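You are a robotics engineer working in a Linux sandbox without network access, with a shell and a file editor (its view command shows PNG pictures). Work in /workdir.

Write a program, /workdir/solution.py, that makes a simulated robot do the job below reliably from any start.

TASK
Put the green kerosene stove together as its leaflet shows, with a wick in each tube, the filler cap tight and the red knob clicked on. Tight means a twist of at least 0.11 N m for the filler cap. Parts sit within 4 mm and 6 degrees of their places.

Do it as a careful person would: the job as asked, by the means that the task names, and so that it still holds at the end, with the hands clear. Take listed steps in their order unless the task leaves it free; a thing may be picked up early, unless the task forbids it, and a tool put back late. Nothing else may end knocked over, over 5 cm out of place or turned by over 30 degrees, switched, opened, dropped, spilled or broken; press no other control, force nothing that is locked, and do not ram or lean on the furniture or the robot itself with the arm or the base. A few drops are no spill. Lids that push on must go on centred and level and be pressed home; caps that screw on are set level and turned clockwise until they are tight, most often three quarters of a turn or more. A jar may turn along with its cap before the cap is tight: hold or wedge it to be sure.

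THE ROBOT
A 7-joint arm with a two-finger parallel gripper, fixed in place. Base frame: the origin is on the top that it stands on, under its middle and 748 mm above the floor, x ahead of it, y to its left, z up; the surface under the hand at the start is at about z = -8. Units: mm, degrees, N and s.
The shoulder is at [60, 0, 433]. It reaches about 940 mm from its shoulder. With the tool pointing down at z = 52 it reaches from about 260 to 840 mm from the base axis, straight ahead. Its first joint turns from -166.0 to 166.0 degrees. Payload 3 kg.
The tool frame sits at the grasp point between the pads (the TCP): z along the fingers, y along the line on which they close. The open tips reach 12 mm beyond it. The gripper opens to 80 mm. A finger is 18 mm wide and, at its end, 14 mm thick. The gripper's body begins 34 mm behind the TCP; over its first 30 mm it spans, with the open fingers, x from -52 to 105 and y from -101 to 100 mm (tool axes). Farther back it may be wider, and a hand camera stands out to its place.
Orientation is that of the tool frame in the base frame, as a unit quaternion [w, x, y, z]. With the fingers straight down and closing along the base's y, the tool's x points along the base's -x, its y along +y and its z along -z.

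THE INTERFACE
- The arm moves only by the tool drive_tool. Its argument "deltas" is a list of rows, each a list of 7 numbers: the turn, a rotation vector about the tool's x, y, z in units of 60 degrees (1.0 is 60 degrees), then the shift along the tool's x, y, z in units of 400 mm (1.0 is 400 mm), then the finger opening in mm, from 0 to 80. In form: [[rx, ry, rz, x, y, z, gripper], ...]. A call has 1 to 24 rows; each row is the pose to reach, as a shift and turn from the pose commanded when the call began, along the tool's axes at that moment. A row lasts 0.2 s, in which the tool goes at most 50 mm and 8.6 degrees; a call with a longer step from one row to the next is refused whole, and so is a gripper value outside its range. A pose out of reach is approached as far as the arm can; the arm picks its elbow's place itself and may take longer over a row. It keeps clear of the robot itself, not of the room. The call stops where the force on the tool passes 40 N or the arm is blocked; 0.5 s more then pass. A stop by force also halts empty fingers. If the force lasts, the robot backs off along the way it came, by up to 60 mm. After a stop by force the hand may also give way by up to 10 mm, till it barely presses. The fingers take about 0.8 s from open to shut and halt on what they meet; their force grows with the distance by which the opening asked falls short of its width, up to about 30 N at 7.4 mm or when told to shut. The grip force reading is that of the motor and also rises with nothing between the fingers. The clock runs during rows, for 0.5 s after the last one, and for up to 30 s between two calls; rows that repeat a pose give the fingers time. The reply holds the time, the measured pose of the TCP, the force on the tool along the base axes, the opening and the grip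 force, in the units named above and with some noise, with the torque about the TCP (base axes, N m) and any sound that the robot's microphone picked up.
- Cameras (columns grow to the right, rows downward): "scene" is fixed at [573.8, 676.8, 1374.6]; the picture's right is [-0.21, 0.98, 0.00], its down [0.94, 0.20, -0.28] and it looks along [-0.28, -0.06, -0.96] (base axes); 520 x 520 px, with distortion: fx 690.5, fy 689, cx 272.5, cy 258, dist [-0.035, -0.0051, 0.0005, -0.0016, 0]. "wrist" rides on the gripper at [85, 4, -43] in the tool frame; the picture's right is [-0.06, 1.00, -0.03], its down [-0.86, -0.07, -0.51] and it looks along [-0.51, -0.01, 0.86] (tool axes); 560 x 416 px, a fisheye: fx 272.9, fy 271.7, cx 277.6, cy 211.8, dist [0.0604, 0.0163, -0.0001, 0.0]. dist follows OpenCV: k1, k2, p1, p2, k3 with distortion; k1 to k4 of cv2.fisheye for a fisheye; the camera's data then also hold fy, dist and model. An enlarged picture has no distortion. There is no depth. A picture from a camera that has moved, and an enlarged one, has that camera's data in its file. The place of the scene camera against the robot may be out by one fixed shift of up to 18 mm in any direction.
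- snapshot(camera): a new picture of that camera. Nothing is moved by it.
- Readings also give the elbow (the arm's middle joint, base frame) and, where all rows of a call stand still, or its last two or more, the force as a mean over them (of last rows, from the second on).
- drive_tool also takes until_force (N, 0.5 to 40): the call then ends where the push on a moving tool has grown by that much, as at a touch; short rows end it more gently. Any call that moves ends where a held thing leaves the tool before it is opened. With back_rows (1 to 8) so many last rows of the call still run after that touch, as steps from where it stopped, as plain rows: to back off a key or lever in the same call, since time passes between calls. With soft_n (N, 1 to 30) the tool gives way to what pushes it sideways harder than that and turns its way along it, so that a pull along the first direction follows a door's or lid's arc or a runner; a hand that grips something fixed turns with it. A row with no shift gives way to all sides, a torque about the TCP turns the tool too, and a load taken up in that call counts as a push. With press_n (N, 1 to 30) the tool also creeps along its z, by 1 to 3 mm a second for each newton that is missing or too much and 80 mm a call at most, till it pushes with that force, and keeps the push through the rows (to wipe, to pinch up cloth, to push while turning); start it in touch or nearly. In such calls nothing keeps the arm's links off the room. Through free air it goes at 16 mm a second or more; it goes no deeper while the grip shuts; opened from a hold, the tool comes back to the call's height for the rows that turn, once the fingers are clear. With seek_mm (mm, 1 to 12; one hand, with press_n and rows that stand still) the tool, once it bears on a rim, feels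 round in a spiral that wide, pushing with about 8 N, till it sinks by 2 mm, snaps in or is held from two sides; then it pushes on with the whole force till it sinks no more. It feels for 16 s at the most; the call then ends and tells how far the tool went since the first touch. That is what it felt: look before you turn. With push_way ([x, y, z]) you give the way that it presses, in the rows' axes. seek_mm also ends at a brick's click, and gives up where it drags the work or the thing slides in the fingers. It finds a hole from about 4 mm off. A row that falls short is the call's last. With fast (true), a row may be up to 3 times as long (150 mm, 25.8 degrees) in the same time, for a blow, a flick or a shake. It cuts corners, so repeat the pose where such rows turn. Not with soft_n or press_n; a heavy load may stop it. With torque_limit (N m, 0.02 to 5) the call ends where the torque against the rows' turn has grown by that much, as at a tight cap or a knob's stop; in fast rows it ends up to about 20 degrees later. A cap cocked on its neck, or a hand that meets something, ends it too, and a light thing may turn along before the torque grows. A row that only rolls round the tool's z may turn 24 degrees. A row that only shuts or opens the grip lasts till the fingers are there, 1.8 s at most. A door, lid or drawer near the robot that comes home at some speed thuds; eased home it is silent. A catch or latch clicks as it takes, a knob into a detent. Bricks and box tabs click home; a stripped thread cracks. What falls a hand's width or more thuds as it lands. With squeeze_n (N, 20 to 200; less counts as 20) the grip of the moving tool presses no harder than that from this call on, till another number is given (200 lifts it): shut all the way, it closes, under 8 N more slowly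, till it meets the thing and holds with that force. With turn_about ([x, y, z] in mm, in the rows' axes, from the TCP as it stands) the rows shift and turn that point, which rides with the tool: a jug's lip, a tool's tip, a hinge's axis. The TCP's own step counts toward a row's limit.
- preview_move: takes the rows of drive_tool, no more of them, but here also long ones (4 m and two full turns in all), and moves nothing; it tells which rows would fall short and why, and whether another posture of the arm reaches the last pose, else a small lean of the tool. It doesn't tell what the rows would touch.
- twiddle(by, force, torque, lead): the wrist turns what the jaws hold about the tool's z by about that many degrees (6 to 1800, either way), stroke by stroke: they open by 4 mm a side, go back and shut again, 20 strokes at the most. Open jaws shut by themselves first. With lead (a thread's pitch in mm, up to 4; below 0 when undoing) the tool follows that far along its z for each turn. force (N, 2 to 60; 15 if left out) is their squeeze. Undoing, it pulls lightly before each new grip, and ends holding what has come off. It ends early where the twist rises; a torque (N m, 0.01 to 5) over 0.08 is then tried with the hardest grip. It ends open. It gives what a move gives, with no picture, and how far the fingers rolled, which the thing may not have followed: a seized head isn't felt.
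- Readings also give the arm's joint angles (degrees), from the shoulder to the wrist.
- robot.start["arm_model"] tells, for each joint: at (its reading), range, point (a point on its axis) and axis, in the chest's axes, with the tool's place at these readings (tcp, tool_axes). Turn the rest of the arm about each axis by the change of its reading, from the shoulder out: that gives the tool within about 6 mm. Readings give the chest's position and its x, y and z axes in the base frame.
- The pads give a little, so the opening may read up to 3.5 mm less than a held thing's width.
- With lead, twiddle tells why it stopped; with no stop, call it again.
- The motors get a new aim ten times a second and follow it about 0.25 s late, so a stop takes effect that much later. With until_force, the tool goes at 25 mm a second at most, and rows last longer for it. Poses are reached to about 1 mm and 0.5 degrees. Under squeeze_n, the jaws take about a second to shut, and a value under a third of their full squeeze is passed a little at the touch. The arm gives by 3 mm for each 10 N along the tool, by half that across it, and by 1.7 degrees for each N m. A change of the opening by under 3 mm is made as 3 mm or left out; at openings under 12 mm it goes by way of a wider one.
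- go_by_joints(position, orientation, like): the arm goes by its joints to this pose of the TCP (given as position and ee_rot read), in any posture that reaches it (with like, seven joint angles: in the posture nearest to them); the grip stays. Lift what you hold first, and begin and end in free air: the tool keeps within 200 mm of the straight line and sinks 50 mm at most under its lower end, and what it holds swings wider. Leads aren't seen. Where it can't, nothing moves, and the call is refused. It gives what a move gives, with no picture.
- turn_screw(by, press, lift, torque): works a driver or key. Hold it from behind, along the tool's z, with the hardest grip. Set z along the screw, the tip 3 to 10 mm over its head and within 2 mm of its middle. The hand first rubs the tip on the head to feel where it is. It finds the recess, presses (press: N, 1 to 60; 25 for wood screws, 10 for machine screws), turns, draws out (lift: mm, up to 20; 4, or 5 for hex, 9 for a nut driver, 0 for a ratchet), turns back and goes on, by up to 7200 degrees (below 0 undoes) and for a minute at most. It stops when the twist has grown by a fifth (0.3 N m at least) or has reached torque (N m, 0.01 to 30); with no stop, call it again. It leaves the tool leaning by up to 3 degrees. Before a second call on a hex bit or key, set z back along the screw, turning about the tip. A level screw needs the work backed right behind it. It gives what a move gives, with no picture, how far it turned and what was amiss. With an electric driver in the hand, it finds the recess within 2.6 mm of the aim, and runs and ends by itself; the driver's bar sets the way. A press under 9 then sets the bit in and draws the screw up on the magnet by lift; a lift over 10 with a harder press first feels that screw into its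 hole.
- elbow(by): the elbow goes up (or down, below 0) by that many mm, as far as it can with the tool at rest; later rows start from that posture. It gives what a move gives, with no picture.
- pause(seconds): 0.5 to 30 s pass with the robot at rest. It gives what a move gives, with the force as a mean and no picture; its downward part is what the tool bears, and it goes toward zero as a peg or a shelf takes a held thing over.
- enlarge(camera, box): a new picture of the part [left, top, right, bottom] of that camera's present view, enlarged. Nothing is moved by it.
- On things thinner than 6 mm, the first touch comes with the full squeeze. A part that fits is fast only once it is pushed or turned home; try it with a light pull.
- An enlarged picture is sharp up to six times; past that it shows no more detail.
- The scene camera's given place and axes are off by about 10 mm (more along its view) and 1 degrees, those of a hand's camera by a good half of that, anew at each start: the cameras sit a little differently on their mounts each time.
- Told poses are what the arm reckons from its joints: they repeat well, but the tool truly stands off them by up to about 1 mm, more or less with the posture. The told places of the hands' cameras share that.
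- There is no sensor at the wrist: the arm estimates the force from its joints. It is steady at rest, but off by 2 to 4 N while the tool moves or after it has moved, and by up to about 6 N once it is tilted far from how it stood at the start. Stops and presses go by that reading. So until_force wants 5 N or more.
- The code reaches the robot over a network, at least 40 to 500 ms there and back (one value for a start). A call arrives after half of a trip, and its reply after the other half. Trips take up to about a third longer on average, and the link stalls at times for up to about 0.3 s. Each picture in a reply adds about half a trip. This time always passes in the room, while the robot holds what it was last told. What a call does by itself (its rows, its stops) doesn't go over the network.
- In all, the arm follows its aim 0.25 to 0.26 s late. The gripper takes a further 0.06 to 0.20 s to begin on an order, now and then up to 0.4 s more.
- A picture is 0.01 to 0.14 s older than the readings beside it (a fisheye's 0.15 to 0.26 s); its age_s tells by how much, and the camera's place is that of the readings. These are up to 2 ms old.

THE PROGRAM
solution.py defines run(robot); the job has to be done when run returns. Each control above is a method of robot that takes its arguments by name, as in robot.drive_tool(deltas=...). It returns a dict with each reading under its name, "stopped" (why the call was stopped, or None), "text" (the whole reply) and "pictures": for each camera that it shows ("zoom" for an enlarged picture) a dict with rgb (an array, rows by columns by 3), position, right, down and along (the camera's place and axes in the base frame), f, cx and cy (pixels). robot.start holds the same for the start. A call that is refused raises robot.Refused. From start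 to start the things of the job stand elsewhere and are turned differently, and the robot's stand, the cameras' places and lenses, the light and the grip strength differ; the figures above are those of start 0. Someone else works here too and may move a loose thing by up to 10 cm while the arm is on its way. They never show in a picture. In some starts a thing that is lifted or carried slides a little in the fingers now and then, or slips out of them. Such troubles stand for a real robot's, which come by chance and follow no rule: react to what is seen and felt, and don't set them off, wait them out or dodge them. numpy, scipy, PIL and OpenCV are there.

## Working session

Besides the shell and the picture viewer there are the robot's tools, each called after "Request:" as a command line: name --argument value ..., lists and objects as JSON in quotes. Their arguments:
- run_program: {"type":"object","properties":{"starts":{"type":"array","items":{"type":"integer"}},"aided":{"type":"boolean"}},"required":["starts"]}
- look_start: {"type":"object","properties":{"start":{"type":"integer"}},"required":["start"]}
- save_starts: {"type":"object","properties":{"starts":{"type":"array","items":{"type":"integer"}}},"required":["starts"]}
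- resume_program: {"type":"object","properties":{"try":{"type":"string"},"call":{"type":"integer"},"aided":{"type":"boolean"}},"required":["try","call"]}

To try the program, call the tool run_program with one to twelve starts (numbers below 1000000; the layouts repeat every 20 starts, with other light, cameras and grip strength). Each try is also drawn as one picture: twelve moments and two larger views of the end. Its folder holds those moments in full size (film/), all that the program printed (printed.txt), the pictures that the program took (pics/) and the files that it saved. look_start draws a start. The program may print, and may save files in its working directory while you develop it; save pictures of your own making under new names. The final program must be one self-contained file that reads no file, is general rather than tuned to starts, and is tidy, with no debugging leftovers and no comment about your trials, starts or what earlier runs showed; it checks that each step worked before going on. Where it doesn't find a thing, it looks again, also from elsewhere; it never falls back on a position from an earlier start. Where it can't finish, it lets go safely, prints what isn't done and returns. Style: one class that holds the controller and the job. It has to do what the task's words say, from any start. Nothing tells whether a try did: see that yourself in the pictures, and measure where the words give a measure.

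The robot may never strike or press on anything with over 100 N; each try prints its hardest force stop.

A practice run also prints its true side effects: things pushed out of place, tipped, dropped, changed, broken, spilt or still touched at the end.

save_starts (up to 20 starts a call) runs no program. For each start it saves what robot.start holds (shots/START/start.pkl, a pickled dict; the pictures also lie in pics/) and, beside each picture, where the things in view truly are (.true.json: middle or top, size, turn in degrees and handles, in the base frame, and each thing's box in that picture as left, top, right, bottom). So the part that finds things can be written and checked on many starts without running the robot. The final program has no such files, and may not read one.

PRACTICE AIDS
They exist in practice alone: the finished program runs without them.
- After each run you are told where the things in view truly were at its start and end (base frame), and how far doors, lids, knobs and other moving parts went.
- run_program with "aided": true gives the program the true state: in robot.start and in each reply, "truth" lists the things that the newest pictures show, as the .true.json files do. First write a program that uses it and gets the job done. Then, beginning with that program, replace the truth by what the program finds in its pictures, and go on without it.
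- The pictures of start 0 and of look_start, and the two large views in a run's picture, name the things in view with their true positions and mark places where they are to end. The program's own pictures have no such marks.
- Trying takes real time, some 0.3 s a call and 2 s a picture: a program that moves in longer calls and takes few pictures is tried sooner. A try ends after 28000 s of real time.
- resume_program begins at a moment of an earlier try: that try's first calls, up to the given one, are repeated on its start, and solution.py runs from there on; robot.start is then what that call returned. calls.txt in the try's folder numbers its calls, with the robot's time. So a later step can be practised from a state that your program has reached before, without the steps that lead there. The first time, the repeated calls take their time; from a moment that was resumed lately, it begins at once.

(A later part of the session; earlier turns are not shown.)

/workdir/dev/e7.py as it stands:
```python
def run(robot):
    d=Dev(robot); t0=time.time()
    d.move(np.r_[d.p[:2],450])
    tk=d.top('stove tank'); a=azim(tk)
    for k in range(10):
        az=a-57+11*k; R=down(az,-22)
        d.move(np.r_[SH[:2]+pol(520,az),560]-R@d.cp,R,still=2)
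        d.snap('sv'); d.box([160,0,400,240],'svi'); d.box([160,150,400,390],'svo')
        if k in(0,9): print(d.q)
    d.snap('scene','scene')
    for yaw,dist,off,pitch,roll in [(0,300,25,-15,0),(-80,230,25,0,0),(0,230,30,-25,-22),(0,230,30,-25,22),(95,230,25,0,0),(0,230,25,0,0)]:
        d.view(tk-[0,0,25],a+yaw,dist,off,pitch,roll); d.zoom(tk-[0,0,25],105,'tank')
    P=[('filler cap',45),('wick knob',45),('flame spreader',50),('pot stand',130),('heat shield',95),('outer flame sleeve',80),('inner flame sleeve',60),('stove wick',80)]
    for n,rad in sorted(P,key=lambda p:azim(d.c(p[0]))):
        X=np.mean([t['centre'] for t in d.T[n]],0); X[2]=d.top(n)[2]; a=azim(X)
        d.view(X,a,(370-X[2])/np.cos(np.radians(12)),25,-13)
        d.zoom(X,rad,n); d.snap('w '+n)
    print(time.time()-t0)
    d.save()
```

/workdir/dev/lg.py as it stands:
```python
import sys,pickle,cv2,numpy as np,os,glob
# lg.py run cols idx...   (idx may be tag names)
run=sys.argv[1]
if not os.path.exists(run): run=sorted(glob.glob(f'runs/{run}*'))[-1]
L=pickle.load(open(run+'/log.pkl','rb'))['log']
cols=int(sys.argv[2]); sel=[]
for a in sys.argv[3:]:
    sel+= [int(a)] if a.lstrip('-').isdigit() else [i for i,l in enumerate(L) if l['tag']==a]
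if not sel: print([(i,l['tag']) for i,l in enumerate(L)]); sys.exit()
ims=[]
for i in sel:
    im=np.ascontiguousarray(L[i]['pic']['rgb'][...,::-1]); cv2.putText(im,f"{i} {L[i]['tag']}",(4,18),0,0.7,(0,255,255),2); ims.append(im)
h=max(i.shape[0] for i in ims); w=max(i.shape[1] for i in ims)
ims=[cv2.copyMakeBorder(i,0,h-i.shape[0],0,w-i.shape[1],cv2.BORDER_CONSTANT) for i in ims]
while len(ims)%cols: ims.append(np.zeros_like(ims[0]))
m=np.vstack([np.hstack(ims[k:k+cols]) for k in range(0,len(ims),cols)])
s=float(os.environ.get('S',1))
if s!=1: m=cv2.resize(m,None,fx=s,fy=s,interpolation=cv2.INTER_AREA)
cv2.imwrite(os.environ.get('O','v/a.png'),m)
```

Request:
run_program --starts '[30,31,32,33,34,35,36,37,38,39,5,12]' --aided true

```text
start 30: the program ran to its end; ended at 58 s after 78 calls; force stops 0; side effects: none; picture: runs/012_start30/film.png
truly, at the start (base frame, mm): stove tank middle [415.0, 298.0, 49.0], turned 99.0 degrees; stove wick middle [562.0, 485.0, 25.0], turned -165.0 degrees; stove wick middle [524.0, 477.0, 25.0], turned -122.0 degrees; stove wick middle [554.0, 523.0, 25.0], turned 91.0 degrees; stove wick middle [516.0, 515.0, 25.0], turned 4.0 degrees; stove wick middle [547.0, 561.0, 25.0], turned -168.0 degrees; stove wick middle [509.0, 553.0, 25.0], turned -88.0 degrees; inner flame sleeve middle [501.0, 633.0, 34.0], turned 25.0 degrees; outer flame sleeve middle [303.0, 662.0, 41.0], turned 31.0 degrees; flame spreader middle [536.0, -49.0, 8.0], turned -42.0 degrees; heat shield middle [335.0, 24.0, 48.0], turned 9.0 degrees; pot stand middle [364.0, 508.0, 61.0], turned 94.0 degrees; filler cap middle [556.0, 129.0, 2.0], turned 19.0 degrees; wick knob middle [558.0, 177.0, 3.0], turned -103.0 degrees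; plunger middle [339.0, -121.0, 55.0], turned 98.0 degrees
truly, at the end (base frame, mm): stove tank middle [415.0, 298.0, 49.0], turned 99.0 degrees; stove wick middle [562.0, 485.0, 25.0], turned -165.0 degrees; stove wick middle [524.0, 477.0, 25.0], turned -122.0 degrees; stove wick middle [554.0, 523.0, 25.0], turned 91.0 degrees; stove wick middle [516.0, 515.0, 25.0], turned 4.0 degrees; stove wick middle [547.0, 561.0, 25.0], turned -168.0 degrees; stove wick middle [509.0, 553.0, 25.0], turned -88.0 degrees; inner flame sleeve middle [501.0, 633.0, 34.0], turned 25.0 degrees; outer flame sleeve middle [303.0, 662.0, 41.0], turned 31.0 degrees; flame spreader middle [536.0, -49.0, 8.0], turned -42.0 degrees; heat shield middle [335.0, 24.0, 48.0], turned 9.0 degrees; pot stand middle [364.0, 508.0, 61.0], turned 94.0 degrees; filler cap middle [556.0, 129.0, 2.0], turned 19.0 degrees; wick knob middle [558.0, 177.0, 3.0], turned -103.0 degrees; stove leaflet middle [122.0, 418.0, 125.0], turned 94.0 degrees; wick holder middle [535.0, 519.0, 7.0], turned 101.0 degrees
[-3.0, 21.6, -17.0, 79.7, 5.0, 101.7, -3.2]
[61.5, 22.3, 26.6, 80.1, -7.7, 101.7, 6.0]
106.73220944404602

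start 31: the program ran to its end; ended at 76 s after 78 calls; force stops 0; side effects: none; picture: runs/012_start31/film.png
truly, at the start (base frame, mm): stove tank middle [267.0, 467.0, 50.0], turned 144.0 degrees; stove wick middle [212.0, 673.0, 26.0], turned 98.0 degrees; stove wick middle [172.0, 672.0, 26.0], turned 8.0 degrees; stove wick middle [211.0, 713.0, 26.0], turned -173.0 degrees; stove wick middle [171.0, 712.0, 26.0], turned 19.0 degrees; stove wick middle [210.0, 753.0, 26.0], turned 101.0 degrees; stove wick middle [170.0, 752.0, 26.0], turned -99.0 degrees; inner flame sleeve middle [39.0, 798.0, 35.0], turned 5.0 degrees; outer flame sleeve middle [120.0, 555.0, 42.0], turned -145.0 degrees; flame spreader middle [309.0, 649.0, 8.0], turned 138.0 degrees; heat shield middle [-76.0, 683.0, 49.0], turned 149.0 degrees; pot stand middle [492.0, 320.0, 63.0], turned -41.0 degrees; filler cap middle [441.0, 523.0, 2.0], turned -31.0 degrees; wick knob middle [383.0, 553.0, 3.0], turned 48.0 degrees; stove leaflet middle [-5.0, 364.0, 123.0], turned 135.0 degrees; wick holder middle [191.0, 713.0, 7.0], turned 92.0 degrees
truly, at the end (base frame, mm): stove tank middle [267.0, 467.0, 50.0], turned 144.0 degrees; stove wick middle [212.0, 673.0, 26.0], turned 98.0 degrees; stove wick middle [172.0, 672.0, 26.0], turned 8.0 degrees; stove wick middle [211.0, 713.0, 26.0], turned -173.0 degrees; stove wick middle [171.0, 712.0, 26.0], turned 19.0 degrees; stove wick middle [210.0, 753.0, 26.0], turned 101.0 degrees; stove wick middle [170.0, 752.0, 26.0], turned -99.0 degrees; inner flame sleeve middle [39.0, 798.0, 35.0], turned 5.0 degrees; outer flame sleeve middle [120.0, 555.0, 42.0], turned -145.0 degrees; flame spreader middle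 [309.0, 649.0, 8.0], turned 138.0 degrees; heat shield middle [-76.0, 683.0, 49.0], turned 149.0 degrees; pot stand middle [492.0, 320.0, 63.0], turned -41.0 degrees; filler cap middle [441.0, 523.0, 2.0], turned -31.0 degrees; wick knob middle [383.0, 553.0, 3.0], turned 48.0 degrees; wick holder middle [191.0, 713.0, 7.0], turned 92.0 degrees; stove leaflet middle [-5.0, 364.0, 123.0], turned 135.0 degrees
[37.6, 23.8, -36.9, 79.9, 10.9, 102.6, -8.6]
[102.0, 20.3, 7.2, 79.9, -2.1, 102.0, 1.3]
113.9990463256836

start 32: the program ran to its end; ended at 60 s after 78 calls; force stops 0; side effects: none; picture: runs/012_start32/film.png
truly, at the start (base frame, mm): stove tank middle [405.0, 304.0, 55.0], turned 70.0 degrees; stove wick middle [496.0, 474.0, 30.0], turned 61.0 degrees; stove wick middle [455.0, 483.0, 30.0], turned -8.0 degrees; stove wick middle [505.0, 515.0, 30.0], turned -162.0 degrees; stove wick middle [465.0, 524.0, 30.0], turned 86.0 degrees; stove wick middle [515.0, 556.0, 30.0], turned 7.0 degrees; stove wick middle [474.0, 565.0, 30.0], turned 66.0 degrees; inner flame sleeve middle [501.0, 635.0, 39.0], turned 89.0 degrees; outer flame sleeve middle [334.0, 497.0, 47.0], turned 59.0 degrees; flame spreader middle [596.0, -12.0, 11.0], turned 10.0 degrees; heat shield middle [336.0, 684.0, 54.0], turned 106.0 degrees; pot stand middle [385.0, 73.0, 68.0], turned -109.0 degrees; filler cap middle [577.0, 315.0, 5.0], turned -74.0 degrees; wick knob middle [560.0, 218.0, 6.0], turned -57.0 degrees; wick holder middle [485.0, 519.0, 10.0], turned 77.0 degrees; stove leaflet middle [134.0, 446.0, 124.0], turned 92.0 degrees
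truly, at the end (base frame, mm): stove tank middle [405.0, 304.0, 55.0], turned 70.0 degrees; stove wick middle [496.0, 474.0, 30.0], turned 61.0 degrees; stove wick middle [455.0, 483.0, 30.0], turned -8.0 degrees; stove wick middle [505.0, 515.0, 30.0], turned -162.0 degrees; stove wick middle [465.0, 524.0, 30.0], turned 86.0 degrees; stove wick middle [515.0, 556.0, 30.0], turned 7.0 degrees; stove wick middle [474.0, 565.0, 30.0], turned 66.0 degrees; inner flame sleeve middle [501.0, 635.0, 39.0], turned 89.0 degrees; outer flame sleeve middle [334.0, 497.0, 47.0], turned 59.0 degrees; flame spreader middle [596.0, -12.0, 11.0], turned 10.0 degrees; heat shield middle [336.0, 684.0, 54.0], turned 106.0 degrees; pot stand middle [385.0, 73.0, 68.0], turned -109.0 degrees; filler cap middle [577.0, 315.0, 5.0], turned -74.0 degrees; wick knob middle [560.0, 218.0, 6.0], turned -57.0 degrees; wick holder middle [485.0, 519.0, 10.0], turned 77.0 degrees; stove leaflet middle [134.0, 446.0, 124.0], turned 92.0 degrees
[11.5, 23.1, -34.2, 80.0, 10.3, 102.7, -7.1]
[75.4, 20.1, 10.3, 80.3, -2.6, 101.9, 2.3]
91.71798372268677

start 33: the program ran to its end; ended at 63 s after 78 calls; force stops 0; side effects: none; picture: runs/012_start33/film.png
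truly, at the start (base frame, mm): stove tank middle [451.0, 460.0, 53.0], turned 138.0 degrees; stove wick middle [408.0, 675.0, 28.0], turned -165.0 degrees; stove wick middle [380.0, 644.0, 28.0], turned 138.0 degrees; stove wick middle [376.0, 704.0, 28.0], turned -53.0 degrees; stove wick middle [348.0, 672.0, 28.0], turned -21.0 degrees; stove wick middle [345.0, 732.0, 28.0], turned -28.0 degrees; stove wick middle [316.0, 700.0, 28.0], turned -100.0 degrees; inner flame sleeve middle [302.0, 780.0, 37.0], turned 57.0 degrees; outer flame sleeve middle [96.0, 698.0, 45.0], turned 6.0 degrees; flame spreader middle [706.0, 289.0, 8.0], turned -43.0 degrees; heat shield middle [234.0, 555.0, 52.0], turned 102.0 degrees; pot stand middle [553.0, 177.0, 66.0], turned 120.0 degrees; filler cap middle [530.0, 582.0, 2.0], turned -33.0 degrees; wick knob middle [584.0, 371.0, 3.0], turned -155.0 degrees; stove leaflet middle [153.0, 343.0, 123.0], turned 128.0 degrees; wick holder middle [362.0, 688.0, 7.0], turned 138.0 degrees
truly, at the end (base frame, mm): stove tank middle [451.0, 460.0, 53.0], turned 138.0 degrees; stove wick middle [408.0, 675.0, 28.0], turned -165.0 degrees; stove wick middle [380.0, 644.0, 28.0], turned 138.0 degrees; stove wick middle [376.0, 704.0, 28.0], turned -53.0 degrees; stove wick middle [348.0, 672.0, 28.0], turned -21.0 degrees; stove wick middle [345.0, 732.0, 28.0], turned -28.0 degrees; stove wick middle [316.0, 700.0, 28.0], turned -100.0 degrees; inner flame sleeve middle [302.0, 780.0, 37.0], turned 57.0 degrees; outer flame sleeve middle [96.0, 698.0, 45.0], turned 6.0 degrees; flame spreader middle [706.0, 289.0, 8.0], turned -43.0 degrees; heat shield middle [234.0, 555.0, 52.0], turned 102.0 degrees; pot stand middle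 [553.0, 177.0, 66.0], turned 120.0 degrees; filler cap middle [530.0, 582.0, 2.0], turned -33.0 degrees; wick knob middle [584.0, 371.0, 3.0], turned -155.0 degrees; wick holder middle [362.0, 688.0, 7.0], turned 138.0 degrees; stove leaflet middle [153.0, 343.0, 123.0], turned 128.0 degrees
[24.7, 24.5, -41.7, 80.5, 12.8, 102.8, -9.7]
[91.4, 19.8, -0.1, 80.5, -0.2, 101.7, -0.4]
107.6929202079773

start 34: the program ran to its end; ended at 76 s after 78 calls; force stops 0; side effects: none; picture: runs/012_start34/film.png
truly, at the start (base frame, mm): stove tank middle [453.0, -123.0, 60.0], turned 70.0 degrees; stove wick middle [669.0, -14.0, 34.0], turned 99.0 degrees; stove wick middle [638.0, 16.0, 34.0], turned 87.0 degrees; stove wick middle [700.0, 17.0, 34.0], turned -6.0 degrees; stove wick middle [669.0, 47.0, 34.0], turned 118.0 degrees; stove wick middle [731.0, 48.0, 34.0], turned 46.0 degrees; stove wick middle [700.0, 78.0, 34.0], turned -47.0 degrees; inner flame sleeve middle [833.0, 134.0, 44.0], turned -53.0 degrees; outer flame sleeve middle [730.0, 191.0, 52.0], turned -71.0 degrees; flame spreader middle [381.0, -406.0, 14.0], turned 61.0 degrees; heat shield middle [576.0, 100.0, 59.0], turned -114.0 degrees; pot stand middle [244.0, -252.0, 74.0], turned 55.0 degrees; filler cap middle [291.0, -83.0, 8.0], turned 53.0 degrees; wick knob middle [436.0, -311.0, 9.0], turned -137.0 degrees; stove leaflet middle [409.0, 236.0, 123.0], turned 57.0 degrees; wick holder middle [684.0, 32.0, 13.0], turned 45.0 degrees
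truly, at the end (base frame, mm): stove tank middle [453.0, -123.0, 60.0], turned 70.0 degrees; stove wick middle [669.0, -14.0, 34.0], turned 99.0 degrees; stove wick middle [638.0, 16.0, 34.0], turned 87.0 degrees; stove wick middle [700.0, 17.0, 34.0], turned -6.0 degrees; stove wick middle [669.0, 47.0, 34.0], turned 118.0 degrees; stove wick middle [731.0, 48.0, 34.0], turned 46.0 degrees; stove wick middle [700.0, 78.0, 34.0], turned -47.0 degrees; inner flame sleeve middle [833.0, 134.0, 44.0], turned -53.0 degrees; outer flame sleeve middle [730.0, 191.0, 52.0], turned -71.0 degrees; flame spreader middle [381.0, -406.0, 14.0], turned 61.0 degrees; heat shield middle [576.0, 100.0, 59.0], turned -114.0 degrees; pot stand middle [244.0, -252.0, 74.0], turned 55.0 degrees; wick knob middle [436.0, -311.0, 9.0], turned -137.0 degrees; wick holder middle [684.0, 32.0, 13.0], turned 45.0 degrees; stove leaflet middle [409.0, 236.0, 123.0], turned 57.0 degrees
[-43.5, 23.9, -38.8, 80.5, 11.8, 102.4, -8.0]
[19.5, 19.9, 6.9, 80.6, -1.7, 101.5, 1.7]
112.64633655548096

start 35: the program ran to its end; ended at 94 s after 78 calls; force stops 0; side effects: none; picture: runs/012_start35/film.png
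truly, at the start (base frame, mm): stove tank middle [142.0, 481.0, 50.0], turned 122.0 degrees; stove wick middle [96.0, 753.0, 24.0], turned 82.0 degrees; stove wick middle [85.0, 712.0, 24.0], turned 8.0 degrees; stove wick middle [55.0, 764.0, 24.0], turned 123.0 degrees; stove wick middle [43.0, 723.0, 24.0], turned -45.0 degrees; stove wick middle [14.0, 776.0, 24.0], turned -41.0 degrees; stove wick middle [2.0, 735.0, 24.0], turned 154.0 degrees; inner flame sleeve middle [-119.0, 772.0, 34.0], turned 30.0 degrees; outer flame sleeve middle [-182.0, 682.0, 42.0], turned 151.0 degrees; flame spreader middle [310.0, 376.0, 5.0], turned 173.0 degrees; heat shield middle [-28.0, 614.0, 49.0], turned 121.0 degrees; pot stand middle [242.0, 226.0, 64.0], turned 40.0 degrees; filler cap middle [316.0, 559.0, -1.0], turned 143.0 degrees; wick knob middle [255.0, 629.0, 0.0], turned -128.0 degrees; stove leaflet middle [-164.0, 411.0, 117.0], turned 139.0 degrees
truly, at the end (base frame, mm): stove tank middle [142.0, 481.0, 50.0], turned 122.0 degrees; stove wick middle [96.0, 753.0, 24.0], turned 82.0 degrees; stove wick middle [85.0, 712.0, 24.0], turned 8.0 degrees; stove wick middle [55.0, 764.0, 24.0], turned 123.0 degrees; stove wick middle [43.0, 723.0, 24.0], turned -45.0 degrees; stove wick middle [14.0, 776.0, 24.0], turned -41.0 degrees; stove wick middle [2.0, 735.0, 24.0], turned 154.0 degrees; inner flame sleeve middle [-119.0, 772.0, 34.0], turned 30.0 degrees; outer flame sleeve middle [-182.0, 682.0, 42.0], turned 151.0 degrees; flame spreader middle [310.0, 376.0, 5.0], turned 173.0 degrees; heat shield middle [-28.0, 614.0, 49.0], turned 121.0 degrees; pot stand middle [242.0, 226.0, 64.0], turned 40.0 degrees; filler cap middle [316.0, 559.0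, -1.0], turned 143.0 degrees; wick knob middle [255.0, 629.0, 0.0], turned -128.0 degrees; stove leaflet middle [-164.0, 411.0, 117.0], turned 139.0 degrees; wick holder middle [49.0, 744.0, 4.0], turned 164.0 degrees
[58.9, 27.9, -47.8, 78.7, 16.0, 103.7, -12.0]
[127.0, 21.1, -6.5, 79.1, 1.7, 102.0, -1.8]
113.0304205417633

start 36: the program ran to its end; ended at 83 s after 79 calls; force stops 0; side effects: none; picture: runs/012_start36/film.png
truly, at the start (base frame, mm): stove tank middle [433.0, 219.0, 51.0], turned 100.0 degrees; stove wick middle [452.0, 564.0, 25.0], turned 134.0 degrees; stove wick middle [411.0, 552.0, 25.0], turned 31.0 degrees; stove wick middle [440.0, 606.0, 25.0], turned 31.0 degrees; stove wick middle [399.0, 593.0, 25.0], turned -33.0 degrees; stove wick middle [428.0, 647.0, 25.0], turned -18.0 degrees; stove wick middle [387.0, 635.0, 25.0], turned -17.0 degrees; inner flame sleeve middle [650.0, 586.0, 35.0], turned 142.0 degrees; outer flame sleeve middle [595.0, 497.0, 43.0], turned -46.0 degrees; flame spreader middle [514.0, 25.0, 6.0], turned 163.0 degrees; heat shield middle [428.0, 445.0, 50.0], turned 100.0 degrees; pot stand middle [362.0, -31.0, 65.0], turned 92.0 degrees; filler cap middle [567.0, 65.0, 0.0], turned 170.0 degrees; wick knob middle [515.0, -73.0, 1.0], turned -158.0 degrees; stove leaflet middle [225.0, 435.0, 121.0], turned 85.0 degrees; wick holder middle [419.0, 599.0, 5.0], turned 107.0 degrees
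truly, at the end (base frame, mm): stove tank middle [433.0, 219.0, 51.0], turned 100.0 degrees; stove wick middle [452.0, 564.0, 25.0], turned 134.0 degrees; stove wick middle [411.0, 552.0, 25.0], turned 31.0 degrees; stove wick middle [440.0, 606.0, 25.0], turned 31.0 degrees; stove wick middle [399.0, 593.0, 25.0], turned -33.0 degrees; stove wick middle [428.0, 647.0, 25.0], turned -18.0 degrees; stove wick middle [387.0, 635.0, 25.0], turned -17.0 degrees; inner flame sleeve middle [650.0, 586.0, 35.0], turned 142.0 degrees; outer flame sleeve middle [595.0, 497.0, 43.0], turned -46.0 degrees; flame spreader middle [514.0, 25.0, 6.0], turned 163.0 degrees; heat shield middle [428.0, 445.0, 50.0], turned 100.0 degrees; pot stand middle [362.0, -31.0, 65.0], turned 92.0 degrees; filler cap middle [567.0, 65.0, 0.0], turned 170.0 degrees; wick knob middle [515.0, -73.0, 1.0], turned -158.0 degrees; wick holder middle [419.0, 599.0, 5.0], turned 107.0 degrees; stove leaflet middle [225.0, 435.0, 121.0], turned 85.0 degrees
[16.9, 32.2, -59.9, 79.9, 21.5, 104.6, -15.9]
[91.3, 21.4, -24.1, 81.1, 6.7, 101.1, -5.5]
121.3603949546814

start 37: the program ran to its end; ended at 68 s after 78 calls; force stops 0; side effects: none; picture: runs/012_start37/film.png
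truly, at the start (base frame, mm): stove tank middle [530.0, 327.0, 49.0], turned 110.0 degrees; stove wick middle [617.0, 548.0, 23.0], turned -90.0 degrees; stove wick middle [576.0, 538.0, 23.0], turned 55.0 degrees; stove wick middle [607.0, 589.0, 23.0], turned 157.0 degrees; stove wick middle [566.0, 579.0, 23.0], turned -74.0 degrees; stove wick middle [597.0, 630.0, 23.0], turned -26.0 degrees; stove wick middle [556.0, 620.0, 23.0], turned 71.0 degrees; inner flame sleeve middle [474.0, 666.0, 33.0], turned -105.0 degrees; outer flame sleeve middle [385.0, 669.0, 40.0], turned 70.0 degrees; flame spreader middle [635.0, 48.0, 4.0], turned -155.0 degrees; heat shield middle [469.0, 517.0, 48.0], turned 95.0 degrees; pot stand middle [398.0, 47.0, 62.0], turned -71.0 degrees; filler cap middle [597.0, 132.0, -2.0], turned -87.0 degrees; wick knob middle [670.0, 348.0, -1.0], turned -124.0 degrees; stove leaflet middle [240.0, 454.0, 121.0], turned 96.0 degrees
truly, at the end (base frame, mm): stove tank middle [530.0, 327.0, 49.0], turned 110.0 degrees; stove wick middle [617.0, 548.0, 23.0], turned -90.0 degrees; stove wick middle [576.0, 538.0, 23.0], turned 55.0 degrees; stove wick middle [607.0, 589.0, 23.0], turned 157.0 degrees; stove wick middle [566.0, 579.0, 23.0], turned -74.0 degrees; stove wick middle [597.0, 630.0, 23.0], turned -26.0 degrees; stove wick middle [556.0, 620.0, 23.0], turned 71.0 degrees; inner flame sleeve middle [474.0, 666.0, 33.0], turned -105.0 degrees; outer flame sleeve middle [385.0, 669.0, 40.0], turned 70.0 degrees; flame spreader middle [635.0, 48.0, 4.0], turned -155.0 degrees; heat shield middle [469.0, 517.0, 48.0], turned 95.0 degrees; pot stand middle [398.0, 47.0, 62.0], turned -71.0 degrees; filler cap middle [597.0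, 132.0, -2.0], turned -87.0 degrees; wick knob middle [670.0, 348.0, -1.0], turned -124.0 degrees; stove leaflet middle [240.0, 454.0, 121.0], turned 96.0 degrees; wick holder middle [586.0, 584.0, 3.0], turned 103.0 degrees
[-1.2, 22.0, -27.0, 80.0, 7.7, 102.4, -6.2]
[63.7, 20.3, 15.9, 80.6, -4.5, 101.7, 2.7]
109.16631436347961

start 38: the program ran to its end; ended at 59 s after 78 calls; force stops 0; side effects: none; picture: runs/012_start38/film.png
truly, at the start (base frame, mm): stove tank middle [239.0, 478.0, 56.0], turned 142.0 degrees; stove wick middle [215.0, 717.0, 32.0], turned 78.0 degrees; stove wick middle [182.0, 691.0, 32.0], turned -48.0 degrees; stove wick middle [189.0, 749.0, 32.0], turned -146.0 degrees; stove wick middle [157.0, 723.0, 32.0], turned -54.0 degrees; stove wick middle [163.0, 782.0, 32.0], turned 150.0 degrees; stove wick middle [131.0, 756.0, 32.0], turned 89.0 degrees; inner flame sleeve middle [74.0, 819.0, 41.0], turned 24.0 degrees; outer flame sleeve middle [-48.0, 674.0, 49.0], turned 148.0 degrees; flame spreader middle [593.0, 291.0, 13.0], turned 99.0 degrees; heat shield middle [62.0, 608.0, 56.0], turned 122.0 degrees; pot stand middle [403.0, 225.0, 70.0], turned 111.0 degrees; filler cap middle [571.0, 390.0, 7.0], turned -21.0 degrees; wick knob middle [496.0, 348.0, 8.0], turned -118.0 degrees; stove leaflet middle [-42.0, 404.0, 130.0], turned 136.0 degrees; wick holder middle [173.0, 736.0, 12.0], turned 128.0 degrees
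truly, at the end (base frame, mm): stove tank middle [239.0, 478.0, 56.0], turned 142.0 degrees; stove wick middle [215.0, 717.0, 32.0], turned 78.0 degrees; stove wick middle [182.0, 691.0, 32.0], turned -48.0 degrees; stove wick middle [189.0, 749.0, 32.0], turned -146.0 degrees; stove wick middle [157.0, 723.0, 32.0], turned -54.0 degrees; stove wick middle [163.0, 782.0, 32.0], turned 150.0 degrees; stove wick middle [131.0, 756.0, 32.0], turned 89.0 degrees; inner flame sleeve middle [74.0, 819.0, 41.0], turned 24.0 degrees; outer flame sleeve middle [-48.0, 674.0, 49.0], turned 148.0 degrees; flame spreader middle [593.0, 291.0, 13.0], turned 99.0 degrees; heat shield middle [62.0, 608.0, 56.0], turned 122.0 degrees; pot stand middle [403.0, 225.0, 70.0], turned 111.0 degrees; filler cap middle [571.0, 390.0, 7.0], turned -21.0 degrees; wick knob middle [496.0, 348.0, 8.0], turned -118.0 degrees; stove leaflet middle [-42.0, 404.0, 130.0], turned 136.0 degrees; wick holder middle [173.0, 736.0, 12.0], turned 128.0 degrees
[33.0, 23.2, -26.6, 79.1, 8.2, 101.8, -5.9]
[95.9, 22.5, 19.7, 78.9, -6.0, 101.9, 3.9]
93.67066740989685

start 39: the program ran to its end; ended at 68 s after 78 calls; force stops 0; side effects: none; picture: runs/012_start39/film.png
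truly, at the start (base frame, mm): stove tank middle [270.0, 481.0, 48.0], turned 145.0 degrees; stove wick middle [193.0, 682.0, 24.0], turned 51.0 degrees; stove wick middle [157.0, 666.0, 24.0], turned 41.0 degrees; stove wick middle [177.0, 718.0, 24.0], turned -113.0 degrees; stove wick middle [141.0, 702.0, 24.0], turned 167.0 degrees; stove wick middle [161.0, 755.0, 24.0], turned -138.0 degrees; stove wick middle [124.0, 738.0, 24.0], turned -120.0 degrees; inner flame sleeve middle [81.0, 803.0, 33.0], turned -55.0 degrees; outer flame sleeve middle [-111.0, 702.0, 40.0], turned 33.0 degrees; flame spreader middle [474.0, 353.0, 6.0], turned 135.0 degrees; heat shield middle [90.0, 593.0, 47.0], turned -168.0 degrees; pot stand middle [311.0, 157.0, 60.0], turned 145.0 degrees; filler cap middle [391.0, 404.0, 0.0], turned 53.0 degrees; wick knob middle [480.0, 442.0, 1.0], turned -153.0 degrees; plunger middle [449.0, 152.0, 60.0], turned 88.0 degrees; barrel lid middle [574.0, 136.0, 3.0], turned 127.0 degrees
truly, at the end (base frame, mm): stove tank middle [270.0, 481.0, 48.0], turned 145.0 degrees; stove wick middle [193.0, 682.0, 24.0], turned 51.0 degrees; stove wick middle [157.0, 666.0, 24.0], turned 41.0 degrees; stove wick middle [177.0, 718.0, 24.0], turned -113.0 degrees; stove wick middle [141.0, 702.0, 24.0], turned 167.0 degrees; stove wick middle [161.0, 755.0, 24.0], turned -138.0 degrees; stove wick middle [124.0, 738.0, 24.0], turned -120.0 degrees; inner flame sleeve middle [81.0, 803.0, 33.0], turned -55.0 degrees; outer flame sleeve middle [-111.0, 702.0, 40.0], turned 33.0 degrees; flame spreader middle [474.0, 353.0, 6.0], turned 135.0 degrees; heat shield middle [90.0, 593.0, 47.0], turned -168.0 degrees; pot stand middle [311.0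, 157.0, 60.0], turned 145.0 degrees; filler cap middle [391.0, 404.0, 0.0], turned 53.0 degrees; wick knob middle [480.0, 442.0, 1.0], turned -153.0 degrees; stove leaflet middle [-57.0, 414.0, 123.0], turned 136.0 degrees; wick holder middle [159.0, 710.0, 5.0], turned 114.0 degrees
[27.4, 20.9, -22.7, 81.1, 6.2, 101.5, -4.8]
[90.5, 20.8, 22.1, 80.9, -6.1, 101.7, 4.4]
102.4369466304779

start 5: the program ran to its end; ended at 71 s after 78 calls; force stops 0; side effects: none; picture: runs/012_start5/film.png
truly, at the start (base frame, mm): stove tank middle [92.0, 468.0, 50.0], turned 154.0 degrees; stove wick middle [96.0, 676.0, 26.0], turned -81.0 degrees; stove wick middle [61.0, 656.0, 26.0], turned -17.0 degrees; stove wick middle [75.0, 711.0, 26.0], turned 3.0 degrees; stove wick middle [41.0, 690.0, 26.0], turned -139.0 degrees; stove wick middle [54.0, 745.0, 26.0], turned 178.0 degrees; stove wick middle [20.0, 724.0, 26.0], turned 11.0 degrees; inner flame sleeve middle [-19.0, 780.0, 36.0], turned -157.0 degrees; outer flame sleeve middle [-226.0, 702.0, 43.0], turned 148.0 degrees; flame spreader middle [337.0, 397.0, 8.0], turned 179.0 degrees; heat shield middle [271.0, 251.0, 50.0], turned -136.0 degrees; pot stand middle [-65.0, 612.0, 63.0], turned 133.0 degrees; filler cap middle [397.0, 459.0, 3.0], turned 103.0 degrees; wick knob middle [475.0, 383.0, 4.0], turned -121.0 degrees; stove leaflet middle [-177.0, 420.0, 121.0], turned 138.0 degrees; wick holder middle [58.0, 700.0, 7.0], turned 121.0 degrees
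truly, at the end (base frame, mm): stove tank middle [92.0, 468.0, 50.0], turned 154.0 degrees; stove wick middle [96.0, 676.0, 26.0], turned -81.0 degrees; stove wick middle [61.0, 656.0, 26.0], turned -17.0 degrees; stove wick middle [75.0, 711.0, 26.0], turned 3.0 degrees; stove wick middle [41.0, 690.0, 26.0], turned -139.0 degrees; stove wick middle [54.0, 745.0, 26.0], turned 178.0 degrees; stove wick middle [20.0, 724.0, 26.0], turned 11.0 degrees; inner flame sleeve middle [-19.0, 780.0, 36.0], turned -157.0 degrees; outer flame sleeve middle [-226.0, 702.0, 43.0], turned 148.0 degrees; flame spreader middle [337.0, 397.0, 8.0], turned 179.0 degrees; heat shield middle [271.0, 251.0, 50.0], turned -136.0 degrees; pot stand middle [-65.0, 612.0, 63.0], turned 133.0 degrees; filler cap middle [397.0, 459.0, 3.0], turned 103.0 degrees; wick knob middle [475.0, 383.0, 4.0], turned -121.0 degrees; stove leaflet middle [-177.0, 420.0, 121.0], turned 138.0 degrees; wick holder middle [58.0, 700.0, 7.0], turned 121.0 degrees
[56.2, 25.1, -35.5, 79.0, 11.5, 102.3, -8.3]
[115.6, 22.1, 15.8, 79.2, -4.8, 101.6, 3.1]
111.15486168861389

start 12: the program ran to its end; ended at 101 s after 78 calls; force stops 0; side effects: none; picture: runs/012_start12/film.png
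truly, at the start (base frame, mm): stove tank middle [405.0, 304.0, 55.0], turned 70.0 degrees; stove wick middle [496.0, 474.0, 30.0], turned 61.0 degrees; stove wick middle [455.0, 483.0, 30.0], turned -8.0 degrees; stove wick middle [505.0, 515.0, 30.0], turned -162.0 degrees; stove wick middle [465.0, 524.0, 30.0], turned 86.0 degrees; stove wick middle [515.0, 556.0, 30.0], turned 7.0 degrees; stove wick middle [474.0, 565.0, 30.0], turned 66.0 degrees; inner flame sleeve middle [501.0, 635.0, 39.0], turned 89.0 degrees; outer flame sleeve middle [334.0, 497.0, 47.0], turned 59.0 degrees; flame spreader middle [596.0, -12.0, 11.0], turned 10.0 degrees; heat shield middle [336.0, 684.0, 54.0], turned 106.0 degrees; pot stand middle [385.0, 73.0, 68.0], turned -109.0 degrees; filler cap middle [577.0, 315.0, 5.0], turned -74.0 degrees; wick knob middle [560.0, 218.0, 6.0], turned -57.0 degrees; barrel lid middle [458.0, -62.0, 6.0], turned 69.0 degrees; plunger middle [352.0, -82.0, 62.0], turned 84.0 degrees
truly, at the end (base frame, mm): stove tank middle [405.0, 304.0, 55.0], turned 70.0 degrees; stove wick middle [496.0, 474.0, 30.0], turned 61.0 degrees; stove wick middle [455.0, 483.0, 30.0], turned -8.0 degrees; stove wick middle [505.0, 515.0, 30.0], turned -162.0 degrees; stove wick middle [465.0, 524.0, 30.0], turned 86.0 degrees; stove wick middle [515.0, 556.0, 30.0], turned 7.0 degrees; stove wick middle [474.0, 565.0, 30.0], turned 66.0 degrees; inner flame sleeve middle [501.0, 635.0, 39.0], turned 89.0 degrees; outer flame sleeve middle [334.0, 497.0, 47.0], turned 59.0 degrees; flame spreader middle [596.0, -12.0, 11.0], turned 10.0 degrees; heat shield middle [336.0, 684.0, 54.0], turned 106.0 degrees; pot stand middle [385.0, 73.0, 68.0], turned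 -109.0 degrees; filler cap middle [577.0, 315.0, 5.0], turned -74.0 degrees; wick knob middle [560.0, 218.0, 6.0], turned -57.0 degrees; wick holder middle [485.0, 519.0, 10.0], turned 77.0 degrees; stove leaflet middle [134.0, 446.0, 124.0], turned 92.0 degrees
[-7.2, 21.5, -11.1, 78.9, 3.0, 102.1, -2.6]
[57.1, 24.2, 33.5, 78.9, -10.7, 102.7, 7.2]
125.12699556350708
```

```bash
cd /workdir
S=0.55 python3 dev/lg.py runs/012_start5 5 4 10 16 22 28 5 11 17 23 29 31 'stove wick' 'inner flame sleeve' 'outer flame sleeve' 'pot stand'
```

```text
(no output)
```

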